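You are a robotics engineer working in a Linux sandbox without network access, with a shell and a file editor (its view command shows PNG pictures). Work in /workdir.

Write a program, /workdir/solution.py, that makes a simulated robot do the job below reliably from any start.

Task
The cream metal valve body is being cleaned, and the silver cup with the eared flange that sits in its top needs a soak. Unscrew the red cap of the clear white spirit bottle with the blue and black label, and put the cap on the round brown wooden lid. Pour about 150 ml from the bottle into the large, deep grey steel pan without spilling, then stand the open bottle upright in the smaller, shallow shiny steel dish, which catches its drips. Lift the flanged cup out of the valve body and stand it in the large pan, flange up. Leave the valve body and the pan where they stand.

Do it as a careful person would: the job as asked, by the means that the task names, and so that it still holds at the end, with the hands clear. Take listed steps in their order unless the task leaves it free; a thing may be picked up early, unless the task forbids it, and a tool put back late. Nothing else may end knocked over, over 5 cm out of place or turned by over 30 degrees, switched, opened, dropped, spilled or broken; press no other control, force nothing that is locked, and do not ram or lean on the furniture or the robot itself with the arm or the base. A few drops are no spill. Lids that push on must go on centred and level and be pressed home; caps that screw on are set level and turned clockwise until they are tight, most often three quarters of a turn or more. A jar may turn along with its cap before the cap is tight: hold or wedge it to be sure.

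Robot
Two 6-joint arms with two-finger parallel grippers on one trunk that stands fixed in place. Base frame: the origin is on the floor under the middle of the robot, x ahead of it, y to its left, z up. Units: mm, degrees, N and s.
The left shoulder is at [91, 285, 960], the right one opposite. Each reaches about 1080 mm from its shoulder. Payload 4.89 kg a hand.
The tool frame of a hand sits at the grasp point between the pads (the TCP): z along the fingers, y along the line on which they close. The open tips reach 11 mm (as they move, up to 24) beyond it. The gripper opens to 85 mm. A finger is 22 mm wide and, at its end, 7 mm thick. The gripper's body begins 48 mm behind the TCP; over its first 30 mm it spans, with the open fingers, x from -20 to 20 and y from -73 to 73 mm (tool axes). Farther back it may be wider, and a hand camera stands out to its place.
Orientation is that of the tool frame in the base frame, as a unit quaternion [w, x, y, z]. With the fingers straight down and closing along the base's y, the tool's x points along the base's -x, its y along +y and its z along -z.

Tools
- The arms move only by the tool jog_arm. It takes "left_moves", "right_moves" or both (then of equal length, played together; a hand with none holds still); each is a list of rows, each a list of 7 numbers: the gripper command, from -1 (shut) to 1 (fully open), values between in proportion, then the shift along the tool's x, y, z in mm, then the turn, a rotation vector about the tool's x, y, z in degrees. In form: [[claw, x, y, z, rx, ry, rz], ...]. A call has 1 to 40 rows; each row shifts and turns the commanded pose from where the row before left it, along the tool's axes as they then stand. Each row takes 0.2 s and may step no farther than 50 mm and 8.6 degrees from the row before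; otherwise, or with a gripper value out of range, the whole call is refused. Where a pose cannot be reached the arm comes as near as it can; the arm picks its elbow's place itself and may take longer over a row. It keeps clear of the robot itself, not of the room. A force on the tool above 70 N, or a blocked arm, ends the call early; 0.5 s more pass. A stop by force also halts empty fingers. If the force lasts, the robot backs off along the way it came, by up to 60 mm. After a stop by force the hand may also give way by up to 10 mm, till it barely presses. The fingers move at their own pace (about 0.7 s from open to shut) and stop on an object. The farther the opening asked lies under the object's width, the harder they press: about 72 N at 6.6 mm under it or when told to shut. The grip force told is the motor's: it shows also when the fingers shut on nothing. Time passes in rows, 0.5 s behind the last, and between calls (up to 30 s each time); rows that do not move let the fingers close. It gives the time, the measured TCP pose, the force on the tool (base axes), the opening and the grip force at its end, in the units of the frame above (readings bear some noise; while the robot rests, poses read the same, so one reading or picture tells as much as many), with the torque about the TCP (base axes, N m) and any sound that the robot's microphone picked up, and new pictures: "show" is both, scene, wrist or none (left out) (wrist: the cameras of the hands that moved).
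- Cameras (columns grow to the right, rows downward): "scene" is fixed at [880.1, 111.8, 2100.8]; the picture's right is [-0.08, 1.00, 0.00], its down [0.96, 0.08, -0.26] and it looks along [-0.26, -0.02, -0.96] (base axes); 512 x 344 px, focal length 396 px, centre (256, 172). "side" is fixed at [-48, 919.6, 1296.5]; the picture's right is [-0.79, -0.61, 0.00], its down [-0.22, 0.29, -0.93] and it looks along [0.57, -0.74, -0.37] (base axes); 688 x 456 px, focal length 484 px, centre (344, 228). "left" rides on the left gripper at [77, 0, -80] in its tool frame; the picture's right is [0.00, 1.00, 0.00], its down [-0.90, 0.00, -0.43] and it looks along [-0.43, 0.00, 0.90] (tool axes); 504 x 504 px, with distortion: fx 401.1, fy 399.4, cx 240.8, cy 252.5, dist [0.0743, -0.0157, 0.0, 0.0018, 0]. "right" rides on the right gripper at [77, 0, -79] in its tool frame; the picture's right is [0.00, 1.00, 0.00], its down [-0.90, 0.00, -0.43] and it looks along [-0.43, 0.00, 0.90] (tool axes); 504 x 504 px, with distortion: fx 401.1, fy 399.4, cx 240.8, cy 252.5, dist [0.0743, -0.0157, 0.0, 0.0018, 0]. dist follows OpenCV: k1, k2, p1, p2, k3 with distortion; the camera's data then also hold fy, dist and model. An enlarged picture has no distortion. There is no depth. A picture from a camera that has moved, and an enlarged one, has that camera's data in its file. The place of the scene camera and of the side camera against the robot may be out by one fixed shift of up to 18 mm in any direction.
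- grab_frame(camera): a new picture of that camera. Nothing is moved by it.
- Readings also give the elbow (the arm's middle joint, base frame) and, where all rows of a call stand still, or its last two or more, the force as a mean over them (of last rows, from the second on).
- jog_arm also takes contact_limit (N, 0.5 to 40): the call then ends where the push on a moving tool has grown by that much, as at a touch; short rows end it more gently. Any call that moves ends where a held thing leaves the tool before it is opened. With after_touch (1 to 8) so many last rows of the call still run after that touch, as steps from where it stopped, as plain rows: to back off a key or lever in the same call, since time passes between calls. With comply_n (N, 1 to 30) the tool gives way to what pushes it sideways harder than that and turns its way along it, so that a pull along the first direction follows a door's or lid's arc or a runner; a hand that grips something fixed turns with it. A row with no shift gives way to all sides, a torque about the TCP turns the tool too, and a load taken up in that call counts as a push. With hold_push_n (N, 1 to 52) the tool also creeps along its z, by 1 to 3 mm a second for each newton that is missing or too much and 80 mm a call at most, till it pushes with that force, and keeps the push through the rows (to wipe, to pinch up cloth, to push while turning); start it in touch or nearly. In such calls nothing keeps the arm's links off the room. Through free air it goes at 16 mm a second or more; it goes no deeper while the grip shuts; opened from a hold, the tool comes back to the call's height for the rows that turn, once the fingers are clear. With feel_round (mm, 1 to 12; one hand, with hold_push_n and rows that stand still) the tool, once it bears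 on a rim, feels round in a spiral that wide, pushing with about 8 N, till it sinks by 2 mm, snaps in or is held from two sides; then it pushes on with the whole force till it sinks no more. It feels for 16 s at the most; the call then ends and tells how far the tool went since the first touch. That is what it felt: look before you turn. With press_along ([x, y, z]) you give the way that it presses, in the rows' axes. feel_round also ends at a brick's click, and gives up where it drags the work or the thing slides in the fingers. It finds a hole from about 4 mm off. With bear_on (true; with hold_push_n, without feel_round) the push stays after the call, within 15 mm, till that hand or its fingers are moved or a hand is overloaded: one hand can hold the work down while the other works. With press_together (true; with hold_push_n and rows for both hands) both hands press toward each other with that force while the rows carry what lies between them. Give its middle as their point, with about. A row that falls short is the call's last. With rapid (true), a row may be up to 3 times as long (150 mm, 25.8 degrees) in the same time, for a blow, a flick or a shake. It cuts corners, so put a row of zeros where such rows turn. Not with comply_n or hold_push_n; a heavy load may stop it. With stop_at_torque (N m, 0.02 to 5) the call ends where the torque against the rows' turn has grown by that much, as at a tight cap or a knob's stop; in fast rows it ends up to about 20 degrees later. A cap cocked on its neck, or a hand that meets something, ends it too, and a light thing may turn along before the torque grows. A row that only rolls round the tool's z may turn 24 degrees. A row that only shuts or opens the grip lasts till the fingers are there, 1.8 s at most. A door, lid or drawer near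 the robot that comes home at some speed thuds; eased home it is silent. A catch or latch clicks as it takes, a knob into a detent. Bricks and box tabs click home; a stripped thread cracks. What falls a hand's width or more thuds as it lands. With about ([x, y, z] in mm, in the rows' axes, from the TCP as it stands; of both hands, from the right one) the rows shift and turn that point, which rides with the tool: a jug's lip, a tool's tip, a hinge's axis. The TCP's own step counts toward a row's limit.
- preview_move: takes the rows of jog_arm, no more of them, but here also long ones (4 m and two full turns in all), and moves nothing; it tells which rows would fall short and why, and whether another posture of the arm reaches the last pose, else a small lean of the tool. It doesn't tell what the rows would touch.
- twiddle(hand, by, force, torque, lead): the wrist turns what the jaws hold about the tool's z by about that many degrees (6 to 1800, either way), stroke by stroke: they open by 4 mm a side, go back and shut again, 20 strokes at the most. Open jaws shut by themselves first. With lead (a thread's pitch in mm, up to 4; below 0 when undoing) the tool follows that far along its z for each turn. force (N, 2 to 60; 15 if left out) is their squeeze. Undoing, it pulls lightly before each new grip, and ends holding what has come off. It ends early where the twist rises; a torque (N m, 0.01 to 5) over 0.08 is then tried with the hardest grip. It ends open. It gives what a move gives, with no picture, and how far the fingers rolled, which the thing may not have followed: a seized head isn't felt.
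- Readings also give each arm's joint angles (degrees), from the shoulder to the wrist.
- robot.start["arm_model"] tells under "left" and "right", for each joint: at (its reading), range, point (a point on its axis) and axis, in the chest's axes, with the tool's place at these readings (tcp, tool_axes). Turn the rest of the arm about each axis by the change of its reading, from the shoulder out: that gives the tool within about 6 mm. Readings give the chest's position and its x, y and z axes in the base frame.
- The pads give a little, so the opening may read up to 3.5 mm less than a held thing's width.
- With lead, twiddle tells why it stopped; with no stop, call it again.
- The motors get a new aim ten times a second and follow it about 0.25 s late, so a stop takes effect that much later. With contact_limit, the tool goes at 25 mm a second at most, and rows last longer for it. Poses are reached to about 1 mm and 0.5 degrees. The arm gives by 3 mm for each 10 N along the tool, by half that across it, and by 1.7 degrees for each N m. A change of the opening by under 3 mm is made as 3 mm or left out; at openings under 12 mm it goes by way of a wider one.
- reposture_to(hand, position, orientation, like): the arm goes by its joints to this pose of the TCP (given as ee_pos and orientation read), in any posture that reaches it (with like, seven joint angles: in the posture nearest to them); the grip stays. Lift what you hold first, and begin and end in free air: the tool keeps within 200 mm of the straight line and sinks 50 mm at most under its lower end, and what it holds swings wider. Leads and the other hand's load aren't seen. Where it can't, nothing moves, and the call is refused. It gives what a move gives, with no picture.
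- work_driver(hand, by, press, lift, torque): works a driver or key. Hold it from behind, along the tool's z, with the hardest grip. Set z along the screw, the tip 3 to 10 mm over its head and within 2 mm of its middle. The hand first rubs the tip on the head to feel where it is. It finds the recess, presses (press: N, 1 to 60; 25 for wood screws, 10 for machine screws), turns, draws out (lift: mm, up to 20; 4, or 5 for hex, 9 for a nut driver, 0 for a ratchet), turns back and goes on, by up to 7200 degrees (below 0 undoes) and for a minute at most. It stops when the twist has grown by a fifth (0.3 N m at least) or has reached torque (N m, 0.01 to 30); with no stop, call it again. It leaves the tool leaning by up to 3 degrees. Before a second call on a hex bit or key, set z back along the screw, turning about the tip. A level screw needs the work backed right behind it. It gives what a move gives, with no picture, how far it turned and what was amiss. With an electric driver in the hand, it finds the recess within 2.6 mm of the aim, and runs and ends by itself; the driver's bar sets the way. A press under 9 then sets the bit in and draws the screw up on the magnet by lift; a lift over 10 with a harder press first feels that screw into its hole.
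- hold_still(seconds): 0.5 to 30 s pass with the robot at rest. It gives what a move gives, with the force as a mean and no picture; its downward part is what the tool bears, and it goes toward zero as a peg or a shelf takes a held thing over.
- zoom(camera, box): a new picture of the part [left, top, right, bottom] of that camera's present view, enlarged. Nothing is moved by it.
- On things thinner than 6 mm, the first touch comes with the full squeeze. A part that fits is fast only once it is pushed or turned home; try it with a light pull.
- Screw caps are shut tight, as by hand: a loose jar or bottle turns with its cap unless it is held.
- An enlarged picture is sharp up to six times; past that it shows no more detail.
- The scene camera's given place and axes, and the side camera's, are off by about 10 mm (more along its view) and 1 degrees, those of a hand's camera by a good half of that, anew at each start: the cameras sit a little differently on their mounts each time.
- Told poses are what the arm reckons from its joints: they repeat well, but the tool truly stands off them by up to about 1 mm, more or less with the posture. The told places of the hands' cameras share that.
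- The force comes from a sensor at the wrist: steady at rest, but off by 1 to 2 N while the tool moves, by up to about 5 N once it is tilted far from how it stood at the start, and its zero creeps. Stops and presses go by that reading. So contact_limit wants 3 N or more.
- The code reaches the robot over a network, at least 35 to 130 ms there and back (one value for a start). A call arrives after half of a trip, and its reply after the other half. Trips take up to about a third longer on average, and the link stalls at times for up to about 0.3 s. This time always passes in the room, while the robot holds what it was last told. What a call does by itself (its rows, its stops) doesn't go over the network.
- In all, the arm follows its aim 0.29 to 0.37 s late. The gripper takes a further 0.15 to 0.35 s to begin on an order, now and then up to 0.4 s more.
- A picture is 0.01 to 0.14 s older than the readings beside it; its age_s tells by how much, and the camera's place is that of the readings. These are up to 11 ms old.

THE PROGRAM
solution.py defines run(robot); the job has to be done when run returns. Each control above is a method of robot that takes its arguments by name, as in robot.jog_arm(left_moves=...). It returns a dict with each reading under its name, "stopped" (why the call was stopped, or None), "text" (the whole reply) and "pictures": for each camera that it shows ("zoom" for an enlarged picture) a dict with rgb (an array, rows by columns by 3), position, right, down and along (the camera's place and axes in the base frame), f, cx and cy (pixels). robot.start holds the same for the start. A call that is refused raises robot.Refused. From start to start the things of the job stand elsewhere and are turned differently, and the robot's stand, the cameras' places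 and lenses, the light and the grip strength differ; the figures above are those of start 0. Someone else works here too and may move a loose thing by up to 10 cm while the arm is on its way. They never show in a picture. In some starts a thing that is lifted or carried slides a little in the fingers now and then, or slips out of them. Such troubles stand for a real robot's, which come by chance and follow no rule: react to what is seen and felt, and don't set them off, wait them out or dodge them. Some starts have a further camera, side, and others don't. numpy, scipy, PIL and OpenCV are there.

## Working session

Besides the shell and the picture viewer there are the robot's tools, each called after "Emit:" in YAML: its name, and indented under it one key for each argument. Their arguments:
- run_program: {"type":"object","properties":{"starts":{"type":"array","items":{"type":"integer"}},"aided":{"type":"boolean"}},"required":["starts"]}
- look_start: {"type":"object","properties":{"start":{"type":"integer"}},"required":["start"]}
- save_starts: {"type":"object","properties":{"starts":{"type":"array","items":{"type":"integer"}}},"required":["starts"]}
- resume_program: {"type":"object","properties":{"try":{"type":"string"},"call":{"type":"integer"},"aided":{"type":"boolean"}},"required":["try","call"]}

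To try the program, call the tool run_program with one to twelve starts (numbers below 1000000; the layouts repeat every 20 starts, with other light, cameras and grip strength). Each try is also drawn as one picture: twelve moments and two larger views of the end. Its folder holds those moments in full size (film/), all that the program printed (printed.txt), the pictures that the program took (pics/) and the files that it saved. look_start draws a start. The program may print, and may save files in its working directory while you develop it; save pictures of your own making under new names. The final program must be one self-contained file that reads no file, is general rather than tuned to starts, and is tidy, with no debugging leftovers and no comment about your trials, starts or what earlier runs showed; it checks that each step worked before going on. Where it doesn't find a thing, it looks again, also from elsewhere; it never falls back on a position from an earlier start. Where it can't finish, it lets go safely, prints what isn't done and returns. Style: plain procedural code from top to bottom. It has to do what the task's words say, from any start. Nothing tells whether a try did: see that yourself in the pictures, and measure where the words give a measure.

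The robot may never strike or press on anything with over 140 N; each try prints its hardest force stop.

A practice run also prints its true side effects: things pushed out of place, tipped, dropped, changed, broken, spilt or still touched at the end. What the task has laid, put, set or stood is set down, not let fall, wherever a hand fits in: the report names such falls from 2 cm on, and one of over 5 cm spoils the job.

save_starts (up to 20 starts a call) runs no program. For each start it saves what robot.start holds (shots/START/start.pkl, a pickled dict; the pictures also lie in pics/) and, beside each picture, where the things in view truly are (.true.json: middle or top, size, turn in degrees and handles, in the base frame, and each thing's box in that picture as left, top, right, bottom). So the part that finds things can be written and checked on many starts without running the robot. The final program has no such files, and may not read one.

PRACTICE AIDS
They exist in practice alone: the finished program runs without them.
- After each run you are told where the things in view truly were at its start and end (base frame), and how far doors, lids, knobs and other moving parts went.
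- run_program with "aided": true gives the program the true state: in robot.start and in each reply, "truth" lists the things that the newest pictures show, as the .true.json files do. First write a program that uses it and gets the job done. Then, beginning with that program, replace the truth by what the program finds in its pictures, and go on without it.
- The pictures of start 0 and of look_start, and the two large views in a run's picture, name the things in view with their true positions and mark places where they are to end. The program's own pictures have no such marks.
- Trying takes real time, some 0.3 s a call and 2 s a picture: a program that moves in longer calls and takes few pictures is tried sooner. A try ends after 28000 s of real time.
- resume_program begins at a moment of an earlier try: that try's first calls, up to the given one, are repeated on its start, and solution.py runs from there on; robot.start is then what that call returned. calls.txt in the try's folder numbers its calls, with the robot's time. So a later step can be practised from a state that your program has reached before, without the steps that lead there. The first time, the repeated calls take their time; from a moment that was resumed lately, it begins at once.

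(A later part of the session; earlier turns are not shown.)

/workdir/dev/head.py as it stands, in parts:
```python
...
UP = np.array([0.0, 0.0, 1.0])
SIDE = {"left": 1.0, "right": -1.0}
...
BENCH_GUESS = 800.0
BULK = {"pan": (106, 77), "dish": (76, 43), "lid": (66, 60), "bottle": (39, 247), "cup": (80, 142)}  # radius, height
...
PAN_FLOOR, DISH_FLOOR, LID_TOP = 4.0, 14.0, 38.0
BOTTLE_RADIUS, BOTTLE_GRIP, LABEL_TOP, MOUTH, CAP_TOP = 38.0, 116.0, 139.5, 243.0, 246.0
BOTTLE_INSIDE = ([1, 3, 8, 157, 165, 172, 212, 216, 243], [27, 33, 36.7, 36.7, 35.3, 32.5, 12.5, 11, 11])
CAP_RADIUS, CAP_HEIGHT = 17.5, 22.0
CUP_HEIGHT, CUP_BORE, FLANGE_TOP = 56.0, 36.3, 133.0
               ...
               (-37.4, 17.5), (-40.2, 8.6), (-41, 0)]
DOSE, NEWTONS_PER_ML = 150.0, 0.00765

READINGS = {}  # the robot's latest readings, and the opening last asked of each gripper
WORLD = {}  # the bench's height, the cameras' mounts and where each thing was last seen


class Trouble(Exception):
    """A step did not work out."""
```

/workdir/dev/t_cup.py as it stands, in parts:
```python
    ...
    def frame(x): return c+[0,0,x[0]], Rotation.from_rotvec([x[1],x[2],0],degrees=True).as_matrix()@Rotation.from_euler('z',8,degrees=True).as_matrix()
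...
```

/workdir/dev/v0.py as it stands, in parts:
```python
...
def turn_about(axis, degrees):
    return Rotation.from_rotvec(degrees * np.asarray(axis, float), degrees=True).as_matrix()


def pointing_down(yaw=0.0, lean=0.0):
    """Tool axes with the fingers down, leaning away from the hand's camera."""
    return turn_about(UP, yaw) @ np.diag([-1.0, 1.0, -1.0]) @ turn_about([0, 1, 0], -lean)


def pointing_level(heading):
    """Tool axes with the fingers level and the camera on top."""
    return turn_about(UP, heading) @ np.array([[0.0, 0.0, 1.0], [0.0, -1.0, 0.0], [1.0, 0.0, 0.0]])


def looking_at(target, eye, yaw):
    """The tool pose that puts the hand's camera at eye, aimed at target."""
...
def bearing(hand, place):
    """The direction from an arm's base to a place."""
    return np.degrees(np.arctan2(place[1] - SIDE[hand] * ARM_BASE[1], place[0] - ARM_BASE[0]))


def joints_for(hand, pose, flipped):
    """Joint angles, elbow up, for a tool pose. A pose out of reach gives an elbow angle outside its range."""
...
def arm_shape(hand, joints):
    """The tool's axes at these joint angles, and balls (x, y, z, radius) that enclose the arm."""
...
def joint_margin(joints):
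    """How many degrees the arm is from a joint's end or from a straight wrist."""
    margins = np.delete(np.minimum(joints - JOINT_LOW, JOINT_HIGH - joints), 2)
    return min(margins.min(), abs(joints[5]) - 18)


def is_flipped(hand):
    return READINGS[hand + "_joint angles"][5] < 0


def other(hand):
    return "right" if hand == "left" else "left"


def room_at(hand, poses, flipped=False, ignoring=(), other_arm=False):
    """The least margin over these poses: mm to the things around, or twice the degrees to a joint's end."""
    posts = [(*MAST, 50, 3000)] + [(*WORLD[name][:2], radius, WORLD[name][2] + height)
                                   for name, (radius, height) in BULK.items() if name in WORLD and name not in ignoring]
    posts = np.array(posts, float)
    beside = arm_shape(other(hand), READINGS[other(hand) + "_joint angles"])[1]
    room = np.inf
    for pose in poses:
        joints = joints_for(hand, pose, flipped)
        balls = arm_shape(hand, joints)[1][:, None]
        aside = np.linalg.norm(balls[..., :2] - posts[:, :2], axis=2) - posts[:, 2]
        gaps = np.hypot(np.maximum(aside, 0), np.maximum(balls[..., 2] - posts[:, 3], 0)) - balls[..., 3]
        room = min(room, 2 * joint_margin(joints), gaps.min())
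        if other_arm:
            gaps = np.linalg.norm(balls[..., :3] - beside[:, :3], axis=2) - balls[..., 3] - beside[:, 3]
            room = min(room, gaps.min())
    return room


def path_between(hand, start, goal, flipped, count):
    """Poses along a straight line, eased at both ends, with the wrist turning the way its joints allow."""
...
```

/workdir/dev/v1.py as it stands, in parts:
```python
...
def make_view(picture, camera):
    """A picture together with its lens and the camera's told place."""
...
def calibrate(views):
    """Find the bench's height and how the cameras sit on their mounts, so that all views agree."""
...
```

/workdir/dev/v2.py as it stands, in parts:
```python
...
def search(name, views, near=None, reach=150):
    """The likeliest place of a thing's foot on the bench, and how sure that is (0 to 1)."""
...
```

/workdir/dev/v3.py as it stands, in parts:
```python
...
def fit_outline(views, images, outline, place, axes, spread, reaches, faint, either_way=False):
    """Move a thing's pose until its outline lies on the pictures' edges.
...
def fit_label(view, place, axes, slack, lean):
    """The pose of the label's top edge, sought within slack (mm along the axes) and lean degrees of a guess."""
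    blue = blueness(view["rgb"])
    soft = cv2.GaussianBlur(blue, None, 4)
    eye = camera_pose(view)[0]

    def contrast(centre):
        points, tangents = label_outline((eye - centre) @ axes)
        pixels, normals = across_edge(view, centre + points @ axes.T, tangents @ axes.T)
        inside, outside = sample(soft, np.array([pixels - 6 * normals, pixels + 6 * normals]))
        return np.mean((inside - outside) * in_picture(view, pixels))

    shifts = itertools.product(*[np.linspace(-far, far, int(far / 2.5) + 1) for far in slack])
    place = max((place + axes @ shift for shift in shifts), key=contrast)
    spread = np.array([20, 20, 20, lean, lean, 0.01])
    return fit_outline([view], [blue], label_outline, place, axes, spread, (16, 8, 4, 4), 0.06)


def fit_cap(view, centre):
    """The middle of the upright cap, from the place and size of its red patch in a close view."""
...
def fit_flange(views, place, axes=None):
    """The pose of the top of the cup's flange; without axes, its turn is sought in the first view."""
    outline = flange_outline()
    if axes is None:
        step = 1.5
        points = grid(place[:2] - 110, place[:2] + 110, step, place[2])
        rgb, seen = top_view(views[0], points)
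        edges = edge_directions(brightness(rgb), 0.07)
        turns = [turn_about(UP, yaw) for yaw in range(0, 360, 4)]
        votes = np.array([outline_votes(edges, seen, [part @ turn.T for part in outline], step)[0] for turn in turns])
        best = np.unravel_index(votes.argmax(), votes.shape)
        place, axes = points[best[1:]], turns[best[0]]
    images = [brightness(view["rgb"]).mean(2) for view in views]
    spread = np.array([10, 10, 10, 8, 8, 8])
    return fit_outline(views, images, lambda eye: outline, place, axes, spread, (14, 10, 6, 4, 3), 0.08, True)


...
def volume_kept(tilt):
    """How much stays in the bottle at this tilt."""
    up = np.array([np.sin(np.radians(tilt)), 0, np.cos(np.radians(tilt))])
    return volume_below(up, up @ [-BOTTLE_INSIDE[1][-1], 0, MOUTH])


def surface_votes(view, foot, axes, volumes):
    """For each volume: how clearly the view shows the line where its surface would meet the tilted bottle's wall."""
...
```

```bash
cd /workdir/dev; python3 - <<'E'
s=open('v3.py').read()
s=s.replace('''    """The pose of the label's top edge, sought within slack (mm along the axes) and lean degrees of a guess."""''','''    """The pose of the label's top edge, sought within slack (mm along the axes) and lean (about y) of a guess."""''')
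s=s.replace("spread = np.array([20, 20, 20, lean, lean, 0.01])","spread = np.array([20, 20, 20, 0.01, lean, 0.01])")
s=s.replace('''    return fit_outline(views, images, lambda eye: outline, place, axes, spread, (14, 10, 6, 4, 3), 0.08, True)
''','''    leans = [turn_about(axis, 7) for axis in ([0, 0, 0], [1, 0, 0], [-1, 0, 0], [0, 1, 0], [0, -1, 0])]
    fits = [fit_outline(views, images, lambda eye: outline, place, axes @ lean, spread, (14, 10, 6, 4, 3), 0.08, True)
            for lean in leans]
    return max(fits, key=lambda fit: fit[2])
''')
open('v3.py','w').write(s)
s=open('v0.py').read()
s=s.replace('''def room_at(hand, poses, flipped=False, ignoring=(), other_arm=False):
    """The least margin over these poses: mm to the things around, or twice the degrees to a joint's end."""''','''def room_at(hand, poses, flipped=False, ignoring=(), load=()):
    """The least margin over these poses: mm to the things and the other arm, or twice the degrees to a joint's end.

    load lists balls, in the tool's frame, around what the hand carries.
    """''')
s=s.replace('''    for pose in poses:
        joints = joints_for(hand, pose, flipped)
        balls = arm_shape(hand, joints)[1][:, None]
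''','''    for place, axes in poses:
        joints = joints_for(hand, (place, axes), flipped)
        carried = [[*(place + axes @ ball[:3]), ball[3]] for ball in load]
        balls = np.vstack([arm_shape(hand, joints)[1], *carried])[:, None]
''')
s=s.replace('''        gaps = np.hypot(np.maximum(aside, 0), np.maximum(balls[..., 2] - posts[:, 3], 0)) - balls[..., 3]
        room = min(room, 2 * joint_margin(joints), gaps.min())
        if other_arm:
            gaps = np.linalg.norm(balls[..., :3] - beside[:, :3], axis=2) - balls[..., 3] - beside[:, 3]
            room = min(room, gaps.min())
''','''        to_things = np.hypot(np.maximum(aside, 0), np.maximum(balls[..., 2] - posts[:, 3], 0)) - balls[..., 3]
        to_arm = np.linalg.norm(balls[..., :3] - beside[:, :3], axis=2) - balls[..., 3] - beside[:, 3]
        room = min(room, 2 * joint_margin(joints), to_things.min(), to_arm.min())
''')
open('v0.py','w').write(s)
s=open('head.py').read()
s=s.replace("CAP_RADIUS, CAP_HEIGHT","BOTTLE_BALLS = np.array([[-90, 0, 0, 46], [-40, 0, 0, 40], [30, 0, 0, 40], [110, 0, 0, 20]], float)\nCAP_RADIUS, CAP_HEIGHT")
s=s.replace("DOSE, NEWTONS_PER_ML = 150.0, 0.00765\n","""DOSE, NEWTONS_PER_ML = 150.0, 0.00765

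CARRY_HEIGHT = 105.0  # of the bottle's foot
STANDOFF = 95.0  # of the hand from the bottle's axis, before it goes in
BOTTLE_SQUEEZE = 18.0  # the thin bottle keeps a dent from about 22 N on
SURE = 0.42  # the least score at which a thing counts as found
""")
open('head.py','w').write(s)
E
cat > v4.py <<'E'
# ---------------------------------------------------------------- moving and looking

def call(robot, control, **arguments):
    try:
        reply = getattr(robot, control)(**arguments)
    except robot.Refused as refusal:
        raise Trouble(f"{control} was refused: {refusal}") from refusal
    READINGS.update(reply)
    return reply


def tool_pose(hand):
    w, x, y, z = READINGS[hand + "_orientation"]
    return np.array(READINGS[hand + "_ee_pos"], float), Rotation.from_quat([x, y, z, w]).as_matrix()


def shifted(pose, shift):
    return pose[0] + shift, pose[1]


def steps_along(poses):
    """The shift and turn from each pose to the next, in the tool's axes."""
    return np.array([[*(axes.T @ (next_place - place)), *Rotation.from_matrix(axes.T @ next_axes).as_rotvec(degrees=True)]
                     for (place, axes), (next_place, next_axes) in zip(poses, poses[1:])])


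def follow(robot, hand, poses, touch=None):
    """Go through the poses, one a row. With touch (N), tell whether the hand met something on the way."""
    options = {"contact_limit": touch} if touch else {}
    claw = READINGS[hand + "_asked"] / 42.5 - 1
    for first in range(0, len(poses), 40):
        rows = [[claw, *step] for step in steps_along([tool_pose(hand)] + poses[first:first + 40]).tolist()]
        stopped = call(robot, "jog_arm", **{hand + "_moves": rows}, **options)["stopped"]
        if stopped and touch and "left the tool" not in stopped:
            return True
        if stopped:
            raise Trouble(stopped)
    if np.linalg.norm(tool_pose(hand)[0] - poses[-1][0]) > 8:
        raise Trouble(f"the {hand} hand fell short of its aim")
    return False


def move(robot, hand, goal, stride=45.0, twist=7.5, touch=None):
    """Go straight to a pose, by at most stride mm and twist degrees a row."""
    start, flipped = tool_pose(hand), is_flipped(hand)
    if joint_margin(joints_for(hand, goal, flipped)) < -5:
        raise Trouble(f"a pose is out of the {hand} arm's reach")
    count = int(np.linalg.norm(goal[0] - start[0]) / stride) + 1
    while True:
        poses = path_between(hand, start, goal, flipped, count)
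        steps = np.linalg.norm(steps_along([start] + poses).reshape(-1, 2, 3), axis=2)
        if (steps <= [stride, twist]).all() or count > 160:
            return follow(robot, hand, poses, touch)
        count += 1 + count // 10


def rise_to(robot, hand, height, stride=45.0):
    """Go straight up until the tool is at least this high over the bench, drawing in where reach requires it."""
    pose = tool_pose(hand)
    rise = WORLD["bench"] + height - pose[0][2]
    if rise > 3:
        inward = -turn_about(UP, bearing(hand, pose[0]))[:, 0]
        goals = [shifted(pose, rise * UP + far * inward) for far in range(0, 300, 10)]
        move(robot, hand, max(goals, key=lambda goal: min(joints_for(hand, goal, is_flipped(hand))[3], 10)), stride)


def set_fingers(robot, hand, opening):
    READINGS[hand + "_asked"] = float(opening)
    call(robot, "jog_arm", **{hand + "_moves": [[float(opening) / 42.5 - 1, 0, 0, 0, 0, 0, 0]] * 2})
    return READINGS[hand + "_width"]


def is_holding(hand):
    return READINGS[hand + "_grip_force"] > 4 and READINGS[hand + "_width"] > 6


def lookout(hand):
    """The pose in which a free hand waits, looking down on its half of the bench."""
    return survey_poses(hand)[0]


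def survey_poses(hand):
    side, bench = SIDE[hand], WORLD["bench"]
    return [looking_at([x, side * y, bench], np.array([eye_x, side * eye_y, bench + eye_z]), side * yaw)
            for x, y, eye_x, eye_y, eye_z, yaw in ((550, 400, 470, 380, 620, 0), (560, 500, 540, 160, 460, 80),
                                                   (780, 40, 420, 280, 520, -35), (550, 70, 570, 210, 550, -110))]


def level_lookout(hand):
    return np.array([600, SIDE[hand] * 380, WORLD["bench"] + 500]), pointing_level(0)


def flip_wrist(robot, hand, flipped):
    """Change between the posture for work from above and the one, wrist up, for a level hand."""
    here, there = (lookout(hand), level_lookout(hand)) if flipped else (level_lookout(hand), lookout(hand))
    move(robot, hand, here)
    x, y, z, w = Rotation.from_matrix(there[1]).as_quat().tolist()
    call(robot, "reposture_to", hand=hand, position=there[0].tolist(), orientation=[w, x, y, z],
         like=joints_for(hand, there, flipped).tolist())
    if is_flipped(hand) != flipped:
        raise Trouble(f"the {hand} arm did not change its posture")


def park(robot, hand):
    """Take a hand up, over the tallest thing, and back to its lookout."""
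    rise_to(robot, hand, 330)
    if is_flipped(hand):
        flip_wrist(robot, hand, False)
    elif np.linalg.norm(tool_pose(hand)[0] - lookout(hand)[0]) > 10:
        move(robot, hand, lookout(hand))


def look(robot, camera, settle=0.5):
    if camera in SIDE and settle:
        call(robot, "hold_still", seconds=settle)
    return make_view(call(robot, "grab_frame", camera=camera)["pictures"][camera], camera)


def look_from(robot, hand, target, offset, ignoring=()):
    """A view of target from about this offset, or None where the arm has no room for that."""
    heading = bearing(hand, target)
    inward = -turn_about(UP, heading)[:, 0]
    for nearer, yaw in itertools.product(range(0, 300, 30), (0, -30, 30)):
        pose = looking_at(target, target + offset + nearer * inward, heading + yaw)
        if room_at(hand, path_between(hand, tool_pose(hand), pose, False, 6)[1:], ignoring=ignoring) > 15:
            move(robot, hand, pose)
            return look(robot, hand)
    return None


def glance(robot, name, hand=None):
    """Look for a thing near its last place without moving; tell whether it was seen."""
    views = [look(robot, camera) for camera in ("scene", hand) if camera]
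    choices = [views] + [[view] for view in views if len(views) > 1]
    for chosen in choices:
        place, score = search(name, chosen, WORLD[name])
        if score > SURE:
            WORLD[name] = place
            return True
    return False


def locate(robot, name, hand):
    """Bring a thing's place up to date, looking from more and more places with the given hand if need be."""
    if name in WORLD and glance(robot, name, hand):
        return
    park(robot, hand)
    views = [look(robot, "scene"), look(robot, hand)]
    targets = [WORLD.get(name, search(name, views)[0])] * 2
    targets += [np.array([650, SIDE[hand] * y, WORLD["bench"]]) for y in (400, 0, -300)]
    for target, aside in zip(targets, (0, 200, 0, 100, 300)):
        view = look_from(robot, hand, target, np.array([-80, SIDE[hand] * aside, 560]))
        if view:
            views.append(view)
            place, score = max(search(name, views), search(name, [view]), key=lambda found: found[1])
            if score > SURE:
                WORLD[name] = place
                park(robot, hand)
                return
    park(robot, hand)
    raise Trouble(f"the {name} is not to be seen")


def has_moved(robot, name, hand=None):
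    before = WORLD[name]
    return glance(robot, name, hand) and np.linalg.norm(WORLD[name] - before) > 10


def survey(robot):
    """Look over the bench from several sides, calibrate the cameras and find the things."""
    for hand in ("right", "left"):
        park(robot, hand)
    views = [look(robot, "scene")]
    for hand in ("right", "left"):
        for pose in survey_poses(hand)[::-1]:
            move(robot, hand, pose)
            views.append(look(robot, hand))
    if calibrate(views) < 200:
        raise Trouble("the cameras do not agree on the bench")
    for name in BULK:
        place, score = search(name, views)
        if score > SURE:
            WORLD[name] = place
    for name in BULK:
        if name not in WORLD:
            locate(robot, name, "right" if name in ("dish", "lid") else "left")


E
cat > v5.py <<'E'
# ---------------------------------------------------------------- handling the bottle

def heading_of(hand):
    fingers = tool_pose(hand)[1][:, 2]
    return np.degrees(np.arctan2(fingers[1], fingers[0]))


def bottle_grip(foot, heading, back=0.0):
    """The level tool pose on, or back from, a bottle that stands at foot."""
    axes = pointing_level(heading)
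    return foot + BOTTLE_GRIP * UP - back * axes[:, 2], axes


def bottle_ahead(robot, hand, slack):
    """The foot of the bottle that stands before a level hand, or None where it is not seen there."""
    label, _, share = fit_label(look(robot, hand), WORLD["bottle"] + LABEL_TOP * UP,
                                turn_about(UP, heading_of(hand)), (slack, slack, 0), 0.01)
    foot = label - LABEL_TOP * UP
    return np.array([*foot[:2], WORLD["bottle"][2]]) if share > 0.6 and abs(foot[2] - WORLD["bottle"][2]) < 8 else None


def bottle_in_hand(hand, view):
    """The foot and the axes of the held bottle, as the hand's own camera shows them."""
    if not is_holding(hand):
        raise Trouble("the bottle is no longer in the hand")
    place, axes = tool_pose(hand)
    axes = axes @ pointing_level(0).T
    fits = []
    for lean in (0, -8, 8, -16, 16):
        leaning = axes @ turn_about([0, 1, 0], lean)
        fits.append(fit_label(view, place + (LABEL_TOP - BOTTLE_GRIP - 5) * leaning[:, 2], leaning, (15, 0, 25), 4))
        if fits[-1][2] > 0.75:
            break
    label, seen_axes, share = max(fits, key=lambda fit: fit[2])
    if share < 0.4:
        return place - BOTTLE_GRIP * axes[:, 2], axes
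    return label - LABEL_TOP * seen_axes[:, 2], seen_axes


def squeeze_bottle(robot, hand, force):
    """Shut on the bottle with about this force, coming up to it from a lighter grip."""
    opening = 70.5
    for _ in range(4):
        set_fingers(robot, hand, opening)
        lacking = force - READINGS[hand + "_grip_force"]
        if lacking < 1.3 or opening < 64:
            break
        opening -= min(lacking / 4.8, 2.0)
        set_fingers(robot, hand, opening + 5.5)
    else:
        set_fingers(robot, hand, opening)
    if READINGS[hand + "_grip_force"] < 10:
        raise Trouble("the fingers found no bottle")


def back_off(robot, hand):
    """Open a level hand and draw it straight back from the bottle."""
    set_fingers(robot, hand, 85)
    pose = tool_pose(hand)
    ahead = (WORLD["bottle"] - pose[0]) @ pointing_level(heading_of(hand))[:, 2]
    if np.linalg.norm((WORLD["bottle"] - pose[0])[:2]) < STANDOFF - 15:
        move(robot, hand, shifted(pose, (ahead - STANDOFF) * pointing_level(heading_of(hand))[:, 2]), 15)


def take_bottle(robot, hand):
    """Grip the standing bottle round its label, unless the hand has it already."""
    if is_holding(hand):
        return
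    WORLD["bottle"] = np.array([*WORLD["bottle"][:2], WORLD["bench"]])
    park(robot, other(hand))
    if is_flipped(hand):
        back_off(robot, hand)
        rise_to(robot, hand, 330)
    else:
        flip_wrist(robot, hand, True)
    locate(robot, "bottle", other(hand))

    def merit(heading):
        poses = [bottle_grip(WORLD["bottle"] + rise * UP, heading, back)
                 for rise, back in ((215, STANDOFF), (0, STANDOFF), (0, STANDOFF / 2), (0, 0))]
        return min(room_at(hand, poses, True, ["bottle"]), 35) - 0.05 * abs(heading + SIDE[hand] * 25)

    for _ in range(3):
        heading = max(range(-90, 91, 5), key=merit)
        if merit(heading) < -3:
            raise Trouble("there is no room to take the bottle")
        move(robot, hand, bottle_grip(WORLD["bottle"] + 215 * UP, heading, STANDOFF))
        if not has_moved(robot, "bottle"):
            break
    move(robot, hand, bottle_grip(WORLD["bottle"], heading, STANDOFF), 30)
    for slack, back in ((35, 58), (12, 0)):
        foot = bottle_ahead(robot, hand, slack)
        if foot is None:
            raise Trouble("the bottle does not stand before the hand")
        WORLD["bottle"] = foot
        if move(robot, hand, bottle_grip(foot, heading, back), 15):
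            raise Trouble("the hand met something on its way to the bottle")
    if bottle_ahead(robot, hand, 5) is None:
        raise Trouble("the bottle is not between the fingers")
    squeeze_bottle(robot, hand, BOTTLE_SQUEEZE)
    WORLD["free spot"] = WORLD["bottle"]


def carry_bottle(robot, hand, pose, stride=22.0):
    try:
        move(robot, hand, pose, stride, 4.0)
    finally:
        WORLD["bottle"] = tool_pose(hand)[0] - BOTTLE_GRIP * UP


def lift_bottle(robot, hand):
    """Have the bottle in the hand, upright, at carrying height."""
    take_bottle(robot, hand)
    place = tool_pose(hand)[0]
    goal = bottle_grip(np.array([*place[:2], WORLD["bench"] + CARRY_HEIGHT]), heading_of(hand))
    if place[2] < goal[0][2] - 10:
        carry_bottle(robot, hand, goal, 10)


def best_heading(hand, foot):
    """The heading with which the hand can best carry the bottle to foot and leave it there, and its margin."""
    def room(heading):
        above = bottle_grip(np.array([*foot[:2], WORLD["bench"] + CARRY_HEIGHT]), heading)
        poses = path_between(hand, tool_pose(hand), above, True, 6)
        poses += [bottle_grip(foot, heading), bottle_grip(foot, heading, STANDOFF)]
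        return room_at(hand, poses, True, ["bottle", "dish"])

    heading = max(range(-100, 101, 5), key=lambda h: min(room(h), 35) - 0.03 * abs(h - heading_of(hand)))
    return heading, room(heading)


def stand_bottle(robot, hand, foot):
    """Lower the bottle, which is held over foot, until it stands there, and let go of it."""
    place, axes = tool_pose(hand)
    held_foot, held_axes = bottle_in_hand(hand, look(robot, hand))
    lean = np.degrees(np.arcsin(np.cross(held_axes[:, 2], UP) @ axes[:, 1]))
    righting = turn_about(axes[:, 1], np.clip(lean, -10, 10) if abs(lean) > 3 else 0)
    standing = foot + righting @ (place - held_foot), righting @ axes
    carry_bottle(robot, hand, shifted(standing, 45 * UP), 12)
    touched = move(robot, hand, shifted(standing, -9 * UP), 2, touch=4)
    if not touched or tool_pose(hand)[0][2] > standing[0][2] + 10:
        carry_bottle(robot, hand, (place, axes), 10)
        raise Trouble("the bottle did not come to rest at the height expected")
    WORLD["bottle"] = foot
    back_off(robot, hand)
    seen = bottle_ahead(robot, hand, 25)
    if seen is None:
        raise Trouble("the bottle does not stand where it was put")
    WORLD["bottle"] = seen


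# ---------------------------------------------------------------- the cap

def cap_grip(middle, yaw):
    """The tool pose on a cap, with the fingertips just short of its lower edge."""
    return middle + (CAP_HEIGHT / 2 + 4) * UP, pointing_down(yaw)


def unscrew_cap(robot):
    """Hold the bottle with the left hand, and unscrew and lift its cap with the right."""
    if WORLD["uncapped"]:
        return
    if READINGS["right_asked"] < 85:
        set_fingers(robot, "right", 85)
        move(robot, "right", shifted(tool_pose("right"), 50 * UP), 15)
    take_bottle(robot, "left")

    def over_cap(foot):
        return cap_grip(foot + (CAP_TOP - CAP_HEIGHT / 2 + 55) * UP, bearing("right", foot) - 70)

    if joints_for("right", over_cap(WORLD["bottle"]), False)[3] < 20:
        lift_bottle(robot, "left")
        between = np.array([500, 60, WORLD["bench"] + CARRY_HEIGHT])
        carry_bottle(robot, "left", bottle_grip(between, -30))
    above = over_cap(WORLD["bottle"])
    move(robot, "right", shifted(above, 50 * UP - 120 * turn_about(UP, bearing("right", above[0]))[:, 0]))
    move(robot, "right", above)
    foot, axes = bottle_in_hand("left", look(robot, "left"))
    expected = foot + (CAP_TOP - CAP_HEIGHT / 2) * axes[:, 2]
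    middle, share = fit_cap(look(robot, "right", 0), expected)
    if share < 0.5 or np.linalg.norm(middle - expected) > 20:
        raise Trouble("the cap is not to be seen on the bottle")
    set_fingers(robot, "right", 52)
    if move(robot, "right", (cap_grip(middle, 0)[0], above[1]), 10, touch=8):
        raise Trouble("the fingers met something on their way to the cap")
    for _ in range(3):
        reply = call(robot, "twiddle", hand="right", by=-720, force=30, torque=2.5, lead=-3)
        if "come off" in reply["text"]:
            READINGS["right_asked"], WORLD["uncapped"] = 0.0, True
            move(robot, "right", shifted(tool_pose("right"), 40 * UP), 8)
            return
        READINGS["right_asked"] = READINGS["right_width"]
        if WORLD["bottle"][2] < WORLD["bench"] + 10:
            squeeze_bottle(robot, "left", BOTTLE_SQUEEZE + 3.5)
    raise Trouble("the cap does not come off")


def loose_cap(views, near=None):
    """The middle of the cap where it lies on the bench or on another thing, or None."""
    return None


def fetch_cap(robot):
    raise Trouble("the cap was lost")


def put_cap_on_lid(robot):
    """Set the cap down in the middle of the wooden lid."""
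    if not is_holding("right"):
        fetch_cap(robot)
    park(robot, "right")
    locate(robot, "lid", "right")

    def resting(yaw):
        return cap_grip(WORLD["lid"] + (LID_TOP + CAP_HEIGHT / 2) * UP, yaw)

    def room(yaw):
        poses = path_between("right", tool_pose("right"), shifted(resting(yaw), 240 * UP), False, 5)
        return room_at("right", poses + [shifted(resting(yaw), rise * UP) for rise in (160, 80, 0)], ignoring=["lid"])

    def best_yaw():
        straight = bearing("right", WORLD["lid"])
        return max(straight + np.arange(-120, 121, 15), key=lambda yaw: min(room(yaw), 45) - 0.02 * abs(yaw - straight))

    if room(best_yaw()) < 30:
        lift_bottle(robot, "left")
        carry_bottle(robot, "left", bottle_grip(np.array([560, 400, WORLD["bench"] + CARRY_HEIGHT]), 0))
    for _ in range(3):
        yaw = best_yaw()
        if room(yaw) < 0:
            raise Trouble("there is no room over the wooden lid")
        move(robot, "right", shifted(resting(yaw), 240 * UP))
        if not has_moved(robot, "lid", "right"):
            move(robot, "right", shifted(resting(yaw), 70 * UP))
            if not has_moved(robot, "lid", "right"):
                break
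    move(robot, "right", shifted(resting(yaw), 22 * UP))
    if not move(robot, "right", shifted(resting(yaw), -9 * UP), 1.5, touch=4):
        raise Trouble("the cap did not meet the wooden lid")
    set_fingers(robot, "right", 60)
    move(robot, "right", shifted(resting(yaw), 110 * UP), 25)
    set_fingers(robot, "right", 85)
    middle, share = fit_cap(look(robot, "right"), WORLD["lid"] + (LID_TOP + CAP_HEIGHT / 2) * UP)
    park(robot, "right")


# ---------------------------------------------------------------- pouring

def pouring_pose(heading, way, tilt):
    """The tool pose with the bottle tilted, to the hand's left (way 1) or right, so that it pours into the pan."""
    axes = pointing_level(heading)
    height = 148 + (CARRY_HEIGHT + BOTTLE_GRIP - 148) * np.cos(np.radians(tilt))
    return WORLD["pan"] + way * 148 * axes[:, 1] + height * UP, turn_about(axes[:, 2], -way * tilt) @ axes


def present_tilt():
    return np.degrees(np.arccos(np.clip(tool_pose("left")[1][2, 0], -1, 1)))


def tilt_bottle(robot, stance, tilt, pace):
    count = int(abs(tilt - present_tilt()) / pace) + 1
    follow(robot, "left", [pouring_pose(*stance, part) for part in np.linspace(present_tilt(), tilt, count + 1)[1:]])


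def tilt_keeping(volume):
    return brentq(lambda tilt: volume_kept(tilt) - np.clip(volume, 30, volume_kept(56)), 55, 100)


def see_volume(robot, least, most, settle=0.0):
    """What the tilted bottle holds by the look of its surface, or None where that does not show clearly."""
    view = look(robot, "left", settle)
    volumes = np.arange(least, most, 2.0)
    votes = surface_votes(view, *bottle_in_hand("left", view), volumes)
    return volumes[votes.argmax()] if votes.max() > 150 else None


def bear(robot, seconds=0.5):
    """What the left hand bears, as a volume of spirit. Its zero shifts whenever the arm moves."""
    return -call(robot, "hold_still", seconds=seconds)["left_mean force"][2] / NEWTONS_PER_ML


def bring_to_pan(robot):
    """Carry the bottle to the side of the pan; gives the heading and the way in which to tilt it."""
    def merit(stance):
        poses = path_between("left", tool_pose("left"), pouring_pose(*stance, 0), True, 5)
        poses += [pouring_pose(*stance, tilt) for tilt in (45, 90)]
        beyond = max(poses[-1][0][0] - WORLD["pan"][0], 0)
        room = room_at("left", poses, True, ["bottle"], BOTTLE_BALLS)
        return min(room, 25) - 0.1 * beyond - 0.02 * abs(stance[0] - heading_of("left"))

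    locate(robot, "pan", "right")
    lift_bottle(robot, "left")
    for _ in range(3):
        stance = max(itertools.product(range(-90, 91, 10), (1, -1)), key=merit)
        if merit(stance) < -5:
            raise Trouble("there is no room to pour")
        carry_bottle(robot, "left", pouring_pose(*stance, 0))
        if not has_moved(robot, "pan"):
            return stance
    raise Trouble("the pan does not stay in its place")


def let_run(robot, stance, held, wanted):
    """Tilt until the bottle, which holds held, has given the wanted amount; tells what the wrist felt leave."""
    tilt, felt = tilt_keeping(held - wanted - 12), 0.0
    for _ in range(4):
        tilt_bottle(robot, stance, tilt, 1.5)
        first = last = bear(robot)
        history = []
        while len(history) < 30:
            seen = see_volume(robot, held - wanted - 60, held + 20)
            weighed = felt + first - last
            given = held - seen if seen is not None and abs(held - seen - weighed) < 50 else weighed + 10
            history.append((READINGS["t"], given))
            times, amounts = np.array(history[-5:]).T
            flow = np.polyfit(times, amounts, 1)[0] if len(history) > 2 else 0.0
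            if given + 0.7 * flow >= wanted:
                return weighed
            if len(history) > 5 and flow < 0.8:
                break
            last = bear(robot)
        felt = weighed
        if given > wanted - 5:
            break
        tilt = present_tilt() + (wanted - given + 12) / 35
    return felt


def pour(robot):
    """Pour the dose into the pan, going by the level in the bottle and checking that against its weight."""
    if WORLD["poured"] > DOSE - 15:
        return
    stance = bring_to_pan(robot)
    try:
        tilt_bottle(robot, stance, 55, 4)
        rough = see_volume(robot, 150, 790, 1.5)
        if rough is None:
            raise Trouble("the level in the bottle does not show")
        ready = tilt_keeping(rough + 70)
        tilt_bottle(robot, stance, ready, 2)
        held = see_volume(robot, rough - 40, rough + 40, 2.0) or rough
        for _ in range(3):
            wanted = DOSE - WORLD["poured"]
            felt = let_run(robot, stance, held, wanted)
            WORLD["poured"] += wanted
            tilt_bottle(robot, stance, ready, 3)
            left = see_volume(robot, held - wanted - 40, held - wanted + 40, 2.0) or held - wanted
            WORLD["poured"] += held - left - wanted
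            held = left
            if WORLD["poured"] > DOSE - 15:
                break
        print(f"Poured about {WORLD['poured']:.0f} ml.")
        tilt_bottle(robot, stance, 55, 4)  # DEV
        print('DEV 55deg', rough, see_volume(robot, 150, 790, 1.5), 'felt', felt)  # DEV
    finally:
        tilt_bottle(robot, stance, 0, 4)


def stand_bottle_in_dish(robot):
    """Stand the bottle in the dish; where the left arm cannot reach it, the right one takes over."""
    hand = "right" if is_flipped("right") else "left"
    lift_bottle(robot, hand)
    locate(robot, "dish", other(hand))
    for _ in range(4):
        foot = WORLD["dish"] + DISH_FLOOR * UP
        heading, room = best_heading(hand, foot)
        if room < 0:
            spot = WORLD["free spot"]
            carry_bottle(robot, hand, bottle_grip(spot + CARRY_HEIGHT * UP, best_heading(hand, spot)[0]))
            stand_bottle(robot, hand, spot)
            hand = other(hand)
            lift_bottle(robot, hand)
            continue
        carry_bottle(robot, hand, bottle_grip(WORLD["dish"] + CARRY_HEIGHT * UP, heading))
        if not has_moved(robot, "dish", other(hand)):
            stand_bottle(robot, hand, foot)
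            park(robot, hand)
            return
    raise Trouble("the bottle could not be brought over the dish")


# ---------------------------------------------------------------- the flanged cup

def sight_flange(robot, guess):
    """The pose of the cup's flange from two close views."""
    side = turn_about(UP, bearing("left", guess))
    views = [look_from(robot, "left", guess, side @ offset) for offset in ([-100, -70, 220], [-130, 60, 200])]
    views = [view for view in views if view]
    if not views:
        raise Trouble("the hand cannot get a close view of the cup")
    place, axes, share = fit_flange(views, guess)
    if share < 0.65:
        raise Trouble("the cup's flange does not show where it was expected")
    return place, axes


def cup_in_pan(grip, yaw):
    """The tool pose that stands the cup in the pan, a little off its middle so that the outer finger has room."""
    turn = turn_about(UP, yaw)
    aside = -10 * grip[0] * [1, 1, 0] / np.linalg.norm(grip[0][:2])
    return WORLD["pan"] + (PAN_FLOOR + CUP_HEIGHT) * UP + turn @ (grip[0] + aside), turn @ grip[1]


def take_cup(robot):
    """Pinch the cup between its bore and an ear and lift it; gives the tool's pose in the flange's frame."""
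    set_fingers(robot, "left", 85)
    park(robot, "left")
    locate(robot, "cup", "left")
    place, axes = sight_flange(robot, WORLD["cup"] + FLANGE_TOP * UP)

    def on_cup(grip):
        return place + axes @ grip[0], axes @ grip[1]

    def merit(grip):
        poses = [shifted(on_cup(grip), rise * axes[:, 2]) for rise in (0, 70)]
        return min(room_at("left", poses, ignoring=["cup"]), 30) - 50 * grip[1][2, 2]

    grips = [(np.array([2.5 - 9 * np.tan(np.radians(lean)) * np.cos(np.radians(yaw)), ear * 47, 4]),
              pointing_down(yaw, lean)) for ear in (1, -1) for yaw in (0, 180) for lean in (8, 14, 20, 26, 32)]
    grip = max(grips, key=merit)
    pose = on_cup(grip)
    move(robot, "left", shifted(pose, -60 * pose[1][:, 2]))
    now, _, share = fit_flange([look(robot, "left")], place, axes)
    if share < 0.4 or np.linalg.norm(now - place) > 8:
        raise Trouble("the cup is no longer where it was seen")
    set_fingers(robot, "left", 50)
    if move(robot, "left", pose, 5, touch=6):
        move(robot, "left", shifted(pose, -60 * pose[1][:, 2]), 15)
        raise Trouble("the fingers met something on their way into the cup")
    if not 26 < set_fingers(robot, "left", 0) < 42:
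        set_fingers(robot, "left", 50)
        move(robot, "left", shifted(pose, -60 * pose[1][:, 2]), 15)
        raise Trouble("the fingers did not close on the cup's ear")
    move(robot, "left", shifted(pose, 20 * axes[:, 2]), 3)
    move(robot, "left", shifted(pose, 70 * axes[:, 2]), 12)
    return grip


def put_cup_in_pan(robot):
    """Lift the cup out of the valve body and stand it in the pan, flange up."""
    locate(robot, "pan", "left")
    grip = take_cup(robot)

    def merit(yaw):
        above = shifted(cup_in_pan(grip, yaw), 140 * UP)
        poses = path_between("left", tool_pose("left"), above, False, 5)[1:] + [cup_in_pan(grip, yaw)]
        turn = np.linalg.norm(steps_along([tool_pose("left"), above])[0, 3:])
        return min(room_at("left", poses, ignoring=["cup", "pan"]), 30) - 0.05 * turn

    for _ in range(3):
        standing = cup_in_pan(grip, max(range(-180, 180, 15), key=merit))
        move(robot, "left", shifted(standing, 140 * UP), 25, 4)
        if not has_moved(robot, "pan", "left"):
            break
    move(robot, "left", shifted(standing, 90 * UP), 20)
    if (move(robot, "left", shifted(standing, 15 * UP), 5, touch=5)
            and tool_pose("left")[0][2] > standing[0][2] + 35):
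        raise Trouble("the cup met something above the pan's floor")
    if not move(robot, "left", shifted(standing, -10 * UP), 1.5, touch=4):
        raise Trouble("the cup did not meet the pan's floor")
    set_fingers(robot, "left", 48)
    move(robot, "left", shifted(tool_pose("left"), -60 * standing[1][:, 2]), 10)
    set_fingers(robot, "left", 85)
    rise_to(robot, "left", 200)
    place, axes = sight_flange(robot, WORLD["pan"] + (PAN_FLOOR + CUP_HEIGHT) * UP)
    park(robot, "left")
    if np.linalg.norm((place - WORLD["pan"])[:2]) > 45 or axes[2, 2] < 0.97:
        raise Trouble("the cup does not stand level in the pan")


# ---------------------------------------------------------------- the job

def let_go(robot):
    pass


def run(robot):
    READINGS.clear()
    READINGS.update(robot.start, left_asked=85.0, right_asked=85.0)
    WORLD.clear()
    WORLD.update(bench=BENCH_GUESS, mounts={}, uncapped=False, poured=0.0)
    steps = [(survey, "find the things"), (unscrew_cap, "unscrew the cap"),
             (put_cap_on_lid, "put the cap on the wooden lid"), (pour, "pour 150 ml into the pan"),
             (stand_bottle_in_dish, "stand the bottle in the dish"), (put_cup_in_pan, "stand the cup in the pan")]
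    for index, (step, aim) in enumerate(steps):
        for _ in range(TRIES):
            try:
                step(robot)
                break
            except Trouble as trouble:
                print(f"Trying to {aim}: {trouble}.")
        else:
            let_go(robot)
            print("Not done: " + "; ".join(aim for _, aim in steps[index:]) + ".")
            return
    print("The job is done.")
E
sed -i 's/^SURE = 0.42.*/&\nTRIES = 4  # of each step/' head.py
cat > devtail.py <<'E'


# ======== DEV
import pickle, sys, time
DEBUG = {}
np.set_printoptions(precision=1, suppress=True, linewidth=200)
_SH, _TR, _LOG = [], {}, open('log.txt', 'w')
_N = {'pan': 'wash pan', 'dish': 'parts dish_top', 'lid': 'wooden lid', 'bottle': 'white spirit bottle', 'cup': 'flanged cup', 'cap': 'lid', 'valve': 'valve body'}
def _log(*a):
    print(f"{READINGS.get('t', 0):6.1f}", *a, file=_LOG); _LOG.flush()
_call, _n = call, [0]
def call(robot, control, **k):
    r = _call(robot, control, **k); _n[0] += 1
    T = {t['name'] + ('_top' if 'top' in t else ''): t for t in r.get('truth') or []}
    who = [f.f_code.co_name for f in (sys._getframe(i) for i in range(1, 7) if True) ] if len(__import__('inspect').stack(0)) > 7 else []
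    ch = []
    for n, key in _N.items():
        if key in T:
            c = np.array(T[key].get('centre', T[key].get('top'))); s = (tuple(c), T[key].get('tilt'), T[key].get('yaw'))
            if _TR.get(n, (None,))[0] != s[0] or _TR[n][1:] != s[1:]:
                rel = ''
                for h in SIDE:
                    p, R = tool_pose(h)
                    if np.linalg.norm(c - p) < 90: rel += f' in {h[0]} {(c - p) @ R}'
                ch.append(f'{n} {c} tilt {s[1]} yaw {s[2]}{rel}')
            _TR[n] = s
    if control == 'grab_frame':
        _SH.append(dict(pic=r['pictures'][k['camera']], cam=k['camera'], S={a: b for a, b in READINGS.items() if a not in ('pictures', 'text', 'arm_model', 'truth')}, truth=r.get('truth'), W=dict(WORLD), who=who, n=_n[0]))
        _log(f'#{_n[0]} shot {len(_SH) - 1}', k['camera'], '<'.join(who[1:4]), *ch)
    elif control != 'hold_still' or ch:
        h = 'left' if 'left_moves' in k or k.get('hand') == 'left' else 'right'
        _log(f'#{_n[0]}', control, h[0], '<'.join(w for w in who[:4] if w not in ('follow', 'move')), np.array(READINGS[h + '_ee_pos']), 'w', READINGS[h + '_width'], READINGS[h + '_grip_force'], 'F', READINGS[h + '_wrist_force'], (r['stopped'] or '')[:90], r.get('fingers rolled', ''), '||' if ch else '', *ch)
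    return r
def _wrap(name, show):
    f = globals()[name]
    def g(*a, **k):
        r = f(*a, **k); _log('   ', name, show(r, *a)); return r
    globals()[name] = g
def _err(n, p): return np.array(p) - _TR[n][0] if n in _TR else p
_wrap('search', lambda r, n, v, *a: f'{n} {[x["camera"][0] for x in v]} {_err(n, r[0])[:2]} {r[1]:.2f}')
_wrap('fit_label', lambda r, *a: f'{_err("bottle", r[0] - 18 * r[1][:, 2])} lean {Rotation.from_matrix(a[2].T @ r[1]).as_rotvec(degrees=True)[1]:.1f} {r[2]:.2f}')
_wrap('fit_cap', lambda r, *a: f'{_err("cap", r[0])} vs guess {r[0] - a[1]} {r[1]:.2f}')
_wrap('fit_flange', lambda r, *a: f'{_err("cup", r[0] - 28 * r[1][:, 2] - 3 * r[1][:, 0])} {Rotation.from_matrix(r[1]).as_euler("zyx", degrees=True)} {r[2]:.2f}')
_wrap('surface_votes', lambda r, v, f, ax, vols: f'tilt {present_tilt():.1f} V {vols[r.argmax()]:.0f} {r.max():.0f}/{r[abs(vols - vols[r.argmax()]) > 16].max():.0f}')
_wrap('bear', lambda r, *a: f'{r:.0f}')
_wrap('calibrate', lambda r, *a: f'{r} {WORLD["bench"]:.1f} {WORLD["mounts"]}')
_run = run
def run(robot):
    try: _run(robot)
    finally: pickle.dump(_SH, open('shots.pkl', 'wb'))
E
cat > build.sh <<'E'
cd /workdir/dev
if [ "$1" = final ]; then cat head.py v[0-9].py | grep -v "DEBUG\[" | grep -v "# DEV" > ../solution.py
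else cat head.py v[0-9].py devtail.py > ../solution.py; fi
python3 -m py_compile ../solution.py && wc -l ../solution.py
E
sed -i 's/^TRIES = 4/TRIES = 2/' head.py; sh build.sh
```

```text
1293 ../solution.py
```

Emit:
run_program:
  starts: [1]
  aided: true

```text
start 1: the program ran to its end; ended at 304 s after 186 calls; force stops 0; side effects: none; picture: runs/010_start1/film.png
truly, at the start (base frame, mm): white spirit bottle middle [465.0, 79.0, 921.0], turned 134.0 degrees; wooden lid middle [523.0, -79.0, 819.0], turned 31.0 degrees; wash pan middle [638.0, 343.0, 838.0], turned 96.0 degrees; parts dish top [557.0, -379.0, 814.0], turned -4.0 degrees; flanged cup middle [911.0, 85.0, 905.0], turned -82.0 degrees; wash pan top [638.0, 343.0, 804.0], turned 96.0 degrees; lid middle [465.0, 79.0, 1035.0], turned 134.0 degrees
truly, at the end (base frame, mm): white spirit bottle middle [551.0, -376.0, 935.0], turned 111.0 degrees; wooden lid middle [523.0, -79.0, 819.0], turned 31.0 degrees; wash pan middle [638.0, 343.0, 838.0], turned 95.0 degrees; parts dish top [557.0, -379.0, 814.0], turned -4.0 degrees; flanged cup middle [641.0, 331.0, 832.0], turned -71.0 degrees; wash pan top [638.0, 343.0, 804.0], turned 95.0 degrees; degreaser spray trigger middle [727.0, -566.0, 1025.0], turned to -0.0 degrees (shut 0.0, open 20.0)
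truly, parts that move: degreaser spray trigger turns from 0 (shut) to 20 (open) degrees: -0 at the start, -0 to -0 on the way, -0 at the end
Poured about 190 ml.
DEV 55deg 568.0 370.0 felt 134.640522875817
The job is done.
```

```bash
cd /workdir/runs/010*; grep -E "^ *[0-9.]+     " log.txt | cut -c1-150 | grep -v bear; du -sh .
```

```text
  44.8     calibrate 2085 801.9 {'left': array([-0.8,  4.6,  4.2, -0.1,  0.3,  0.8]), 'right': array([ 5.6,  2.8,  6. , -0. ,  0.2,  0.6]), 'scene': a
  44.8     search pan ['s', 'r', 'r', 'r', 'r', 'l', 'l', 'l', 'l'] [ 2. -3.] 0.64
  44.8     search dish ['s', 'r', 'r', 'r', 'r', 'l', 'l', 'l', 'l'] [ 1. -1.] 0.62
  44.8     search lid ['s', 'r', 'r', 'r', 'r', 'l', 'l', 'l', 'l'] [ 1. -1.] 0.70
  44.8     search bottle ['s', 'r', 'r', 'r', 'r', 'l', 'l', 'l', 'l'] [ 1. -5.] 0.48
  44.8     search cup ['s', 'r', 'r', 'r', 'r', 'l', 'l', 'l', 'l'] [ 3. -1.] 0.58
  66.7     search bottle ['s', 'r'] [ 3. -7.] 0.65
  70.0     search bottle ['s'] [ 3. -7.] 0.65
  73.8     fit_label [ 0.6 -1.2  0.9] lean -0.0 0.95
  76.4     fit_label [ 1.2 -1.5  1.1] lean -0.0 0.92
  79.4     fit_label [ 1.  -1.4  1.5] lean -0.0 0.97
  95.1     fit_label [ 4.6 -1.8 -3.3] lean 0.4 0.86
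  95.1     fit_cap [-1.6  1.  -0.4] vs guess [-5.   2.7  3.4] 0.98
 134.8     search lid ['s', 'r'] [ 1. -1.] 0.69
 139.2     search lid ['s', 'r'] [ 1. -1.] 0.65
 142.3     search lid ['s', 'r'] [ 1. -3.] 0.46
 154.9     fit_cap [-0.8 -0.1  2.5] vs guess [ 0.2 -2.1  0.6] 1.00
 161.0     search pan ['s', 'r'] [ 2. -5.] 0.64
 167.5     search pan ['s'] [ 2. -5.] 0.41
 173.1     fit_label [ 4.1 -3.6 -0.5] lean -1.7 0.83
 173.1     surface_votes tilt 54.9 V 568 352/110
 179.0     fit_label [ 4.5 -3.3  1. ] lean -2.0 0.79
 179.0     surface_votes tilt 78.0 V 568 539/276
 181.8     fit_label [ 3.7 -3.3  1. ] lean -1.5 0.83
 181.8     surface_votes tilt 85.4 V 494 326/315
 183.1     fit_label [ 3.8 -3.3  1. ] lean -1.6 0.86
 183.1     surface_votes tilt 85.4 V 478 592/370
 184.3     fit_label [ 3.7 -3.3  1. ] lean -1.5 0.87
 184.3     surface_votes tilt 85.4 V 456 717/312
 185.6     fit_label [ 3.7 -3.4  1.1] lean -1.3 0.82
 185.6     surface_votes tilt 85.4 V 442 620/330
 186.8     fit_label [ 3.7 -3.4  1.1] lean -1.3 0.84
 186.8     surface_votes tilt 85.4 V 436 687/330
 188.0     fit_label [ 3.7 -3.5  1. ] lean -1.2 0.84
 188.0     surface_votes tilt 85.4 V 424 561/307
 189.3     fit_label [ 3.8 -3.2  1.1] lean -1.6 0.89
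 189.3     surface_votes tilt 85.4 V 420 689/332
 190.5     fit_label [ 3.7 -3.2  1.1] lean -1.5 0.87
 190.5     surface_votes tilt 85.4 V 416 569/334
 191.8     fit_label [ 3.8 -3.3  1.1] lean -1.5 0.86
 191.8     surface_votes tilt 85.4 V 406 561/236
 193.9     fit_label [ 4.5 -4.1  1.1] lean -1.2 0.88
 193.9     surface_votes tilt 86.5 V 394 551/286
 195.2     fit_label [ 4.4 -4.2  1.1] lean -1.0 0.86
 195.2     surface_votes tilt 86.5 V 386 512/238
 196.4     fit_label [ 4.5 -4.   1.1] lean -1.3 0.86
 196.4     surface_votes tilt 86.5 V 382 655/231
 197.7     fit_label [ 4.5 -4.1  1.2] lean -1.2 0.88
 197.7     surface_votes tilt 86.5 V 376 640/221
 201.7     fit_label [ 4.4 -3.4  0.4] lean -2.0 0.83
 201.7     surface_votes tilt 77.8 V 378 489/110
 205.7     fit_label [ 4.4 -4.1 -0.3] lean -1.3 0.83
 205.7     surface_votes tilt 55.4 V 370 175/92
 210.6     search dish ['s', 'r'] [ 1. -1.] 0.55
 218.7     search dish ['s', 'r'] [1. 1.] 0.25
 218.7     search dish ['s'] [1. 1.] 0.30
 218.7     search dish ['r'] [49. -9.] 0.32
 220.1     fit_label [ 4.  -2.4 -1.6] lean -1.2 0.80
 233.3     fit_label [ 1.9 -1.4  1. ] lean 0.0 0.95
 245.1     search pan ['s', 'l'] [ 2. -3.] 0.64
 247.4     search cup ['s', 'l'] [ 5. -1.] 0.73
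 255.8     fit_flange [ 1.5 -1.6  1. ] [ 8.3 -6.1  3.1] 0.97
 260.3     fit_flange [ 3.4 -1.  -0.4] [ 8.4 -7.1  2.9] 0.73
 277.1     search pan ['s', 'l'] [ 2. -5.] 0.44
 299.1     fit_flange [ 2.3 -2.3  0.6] [18.4  0.4 -0.1] 0.95
70M	.
```

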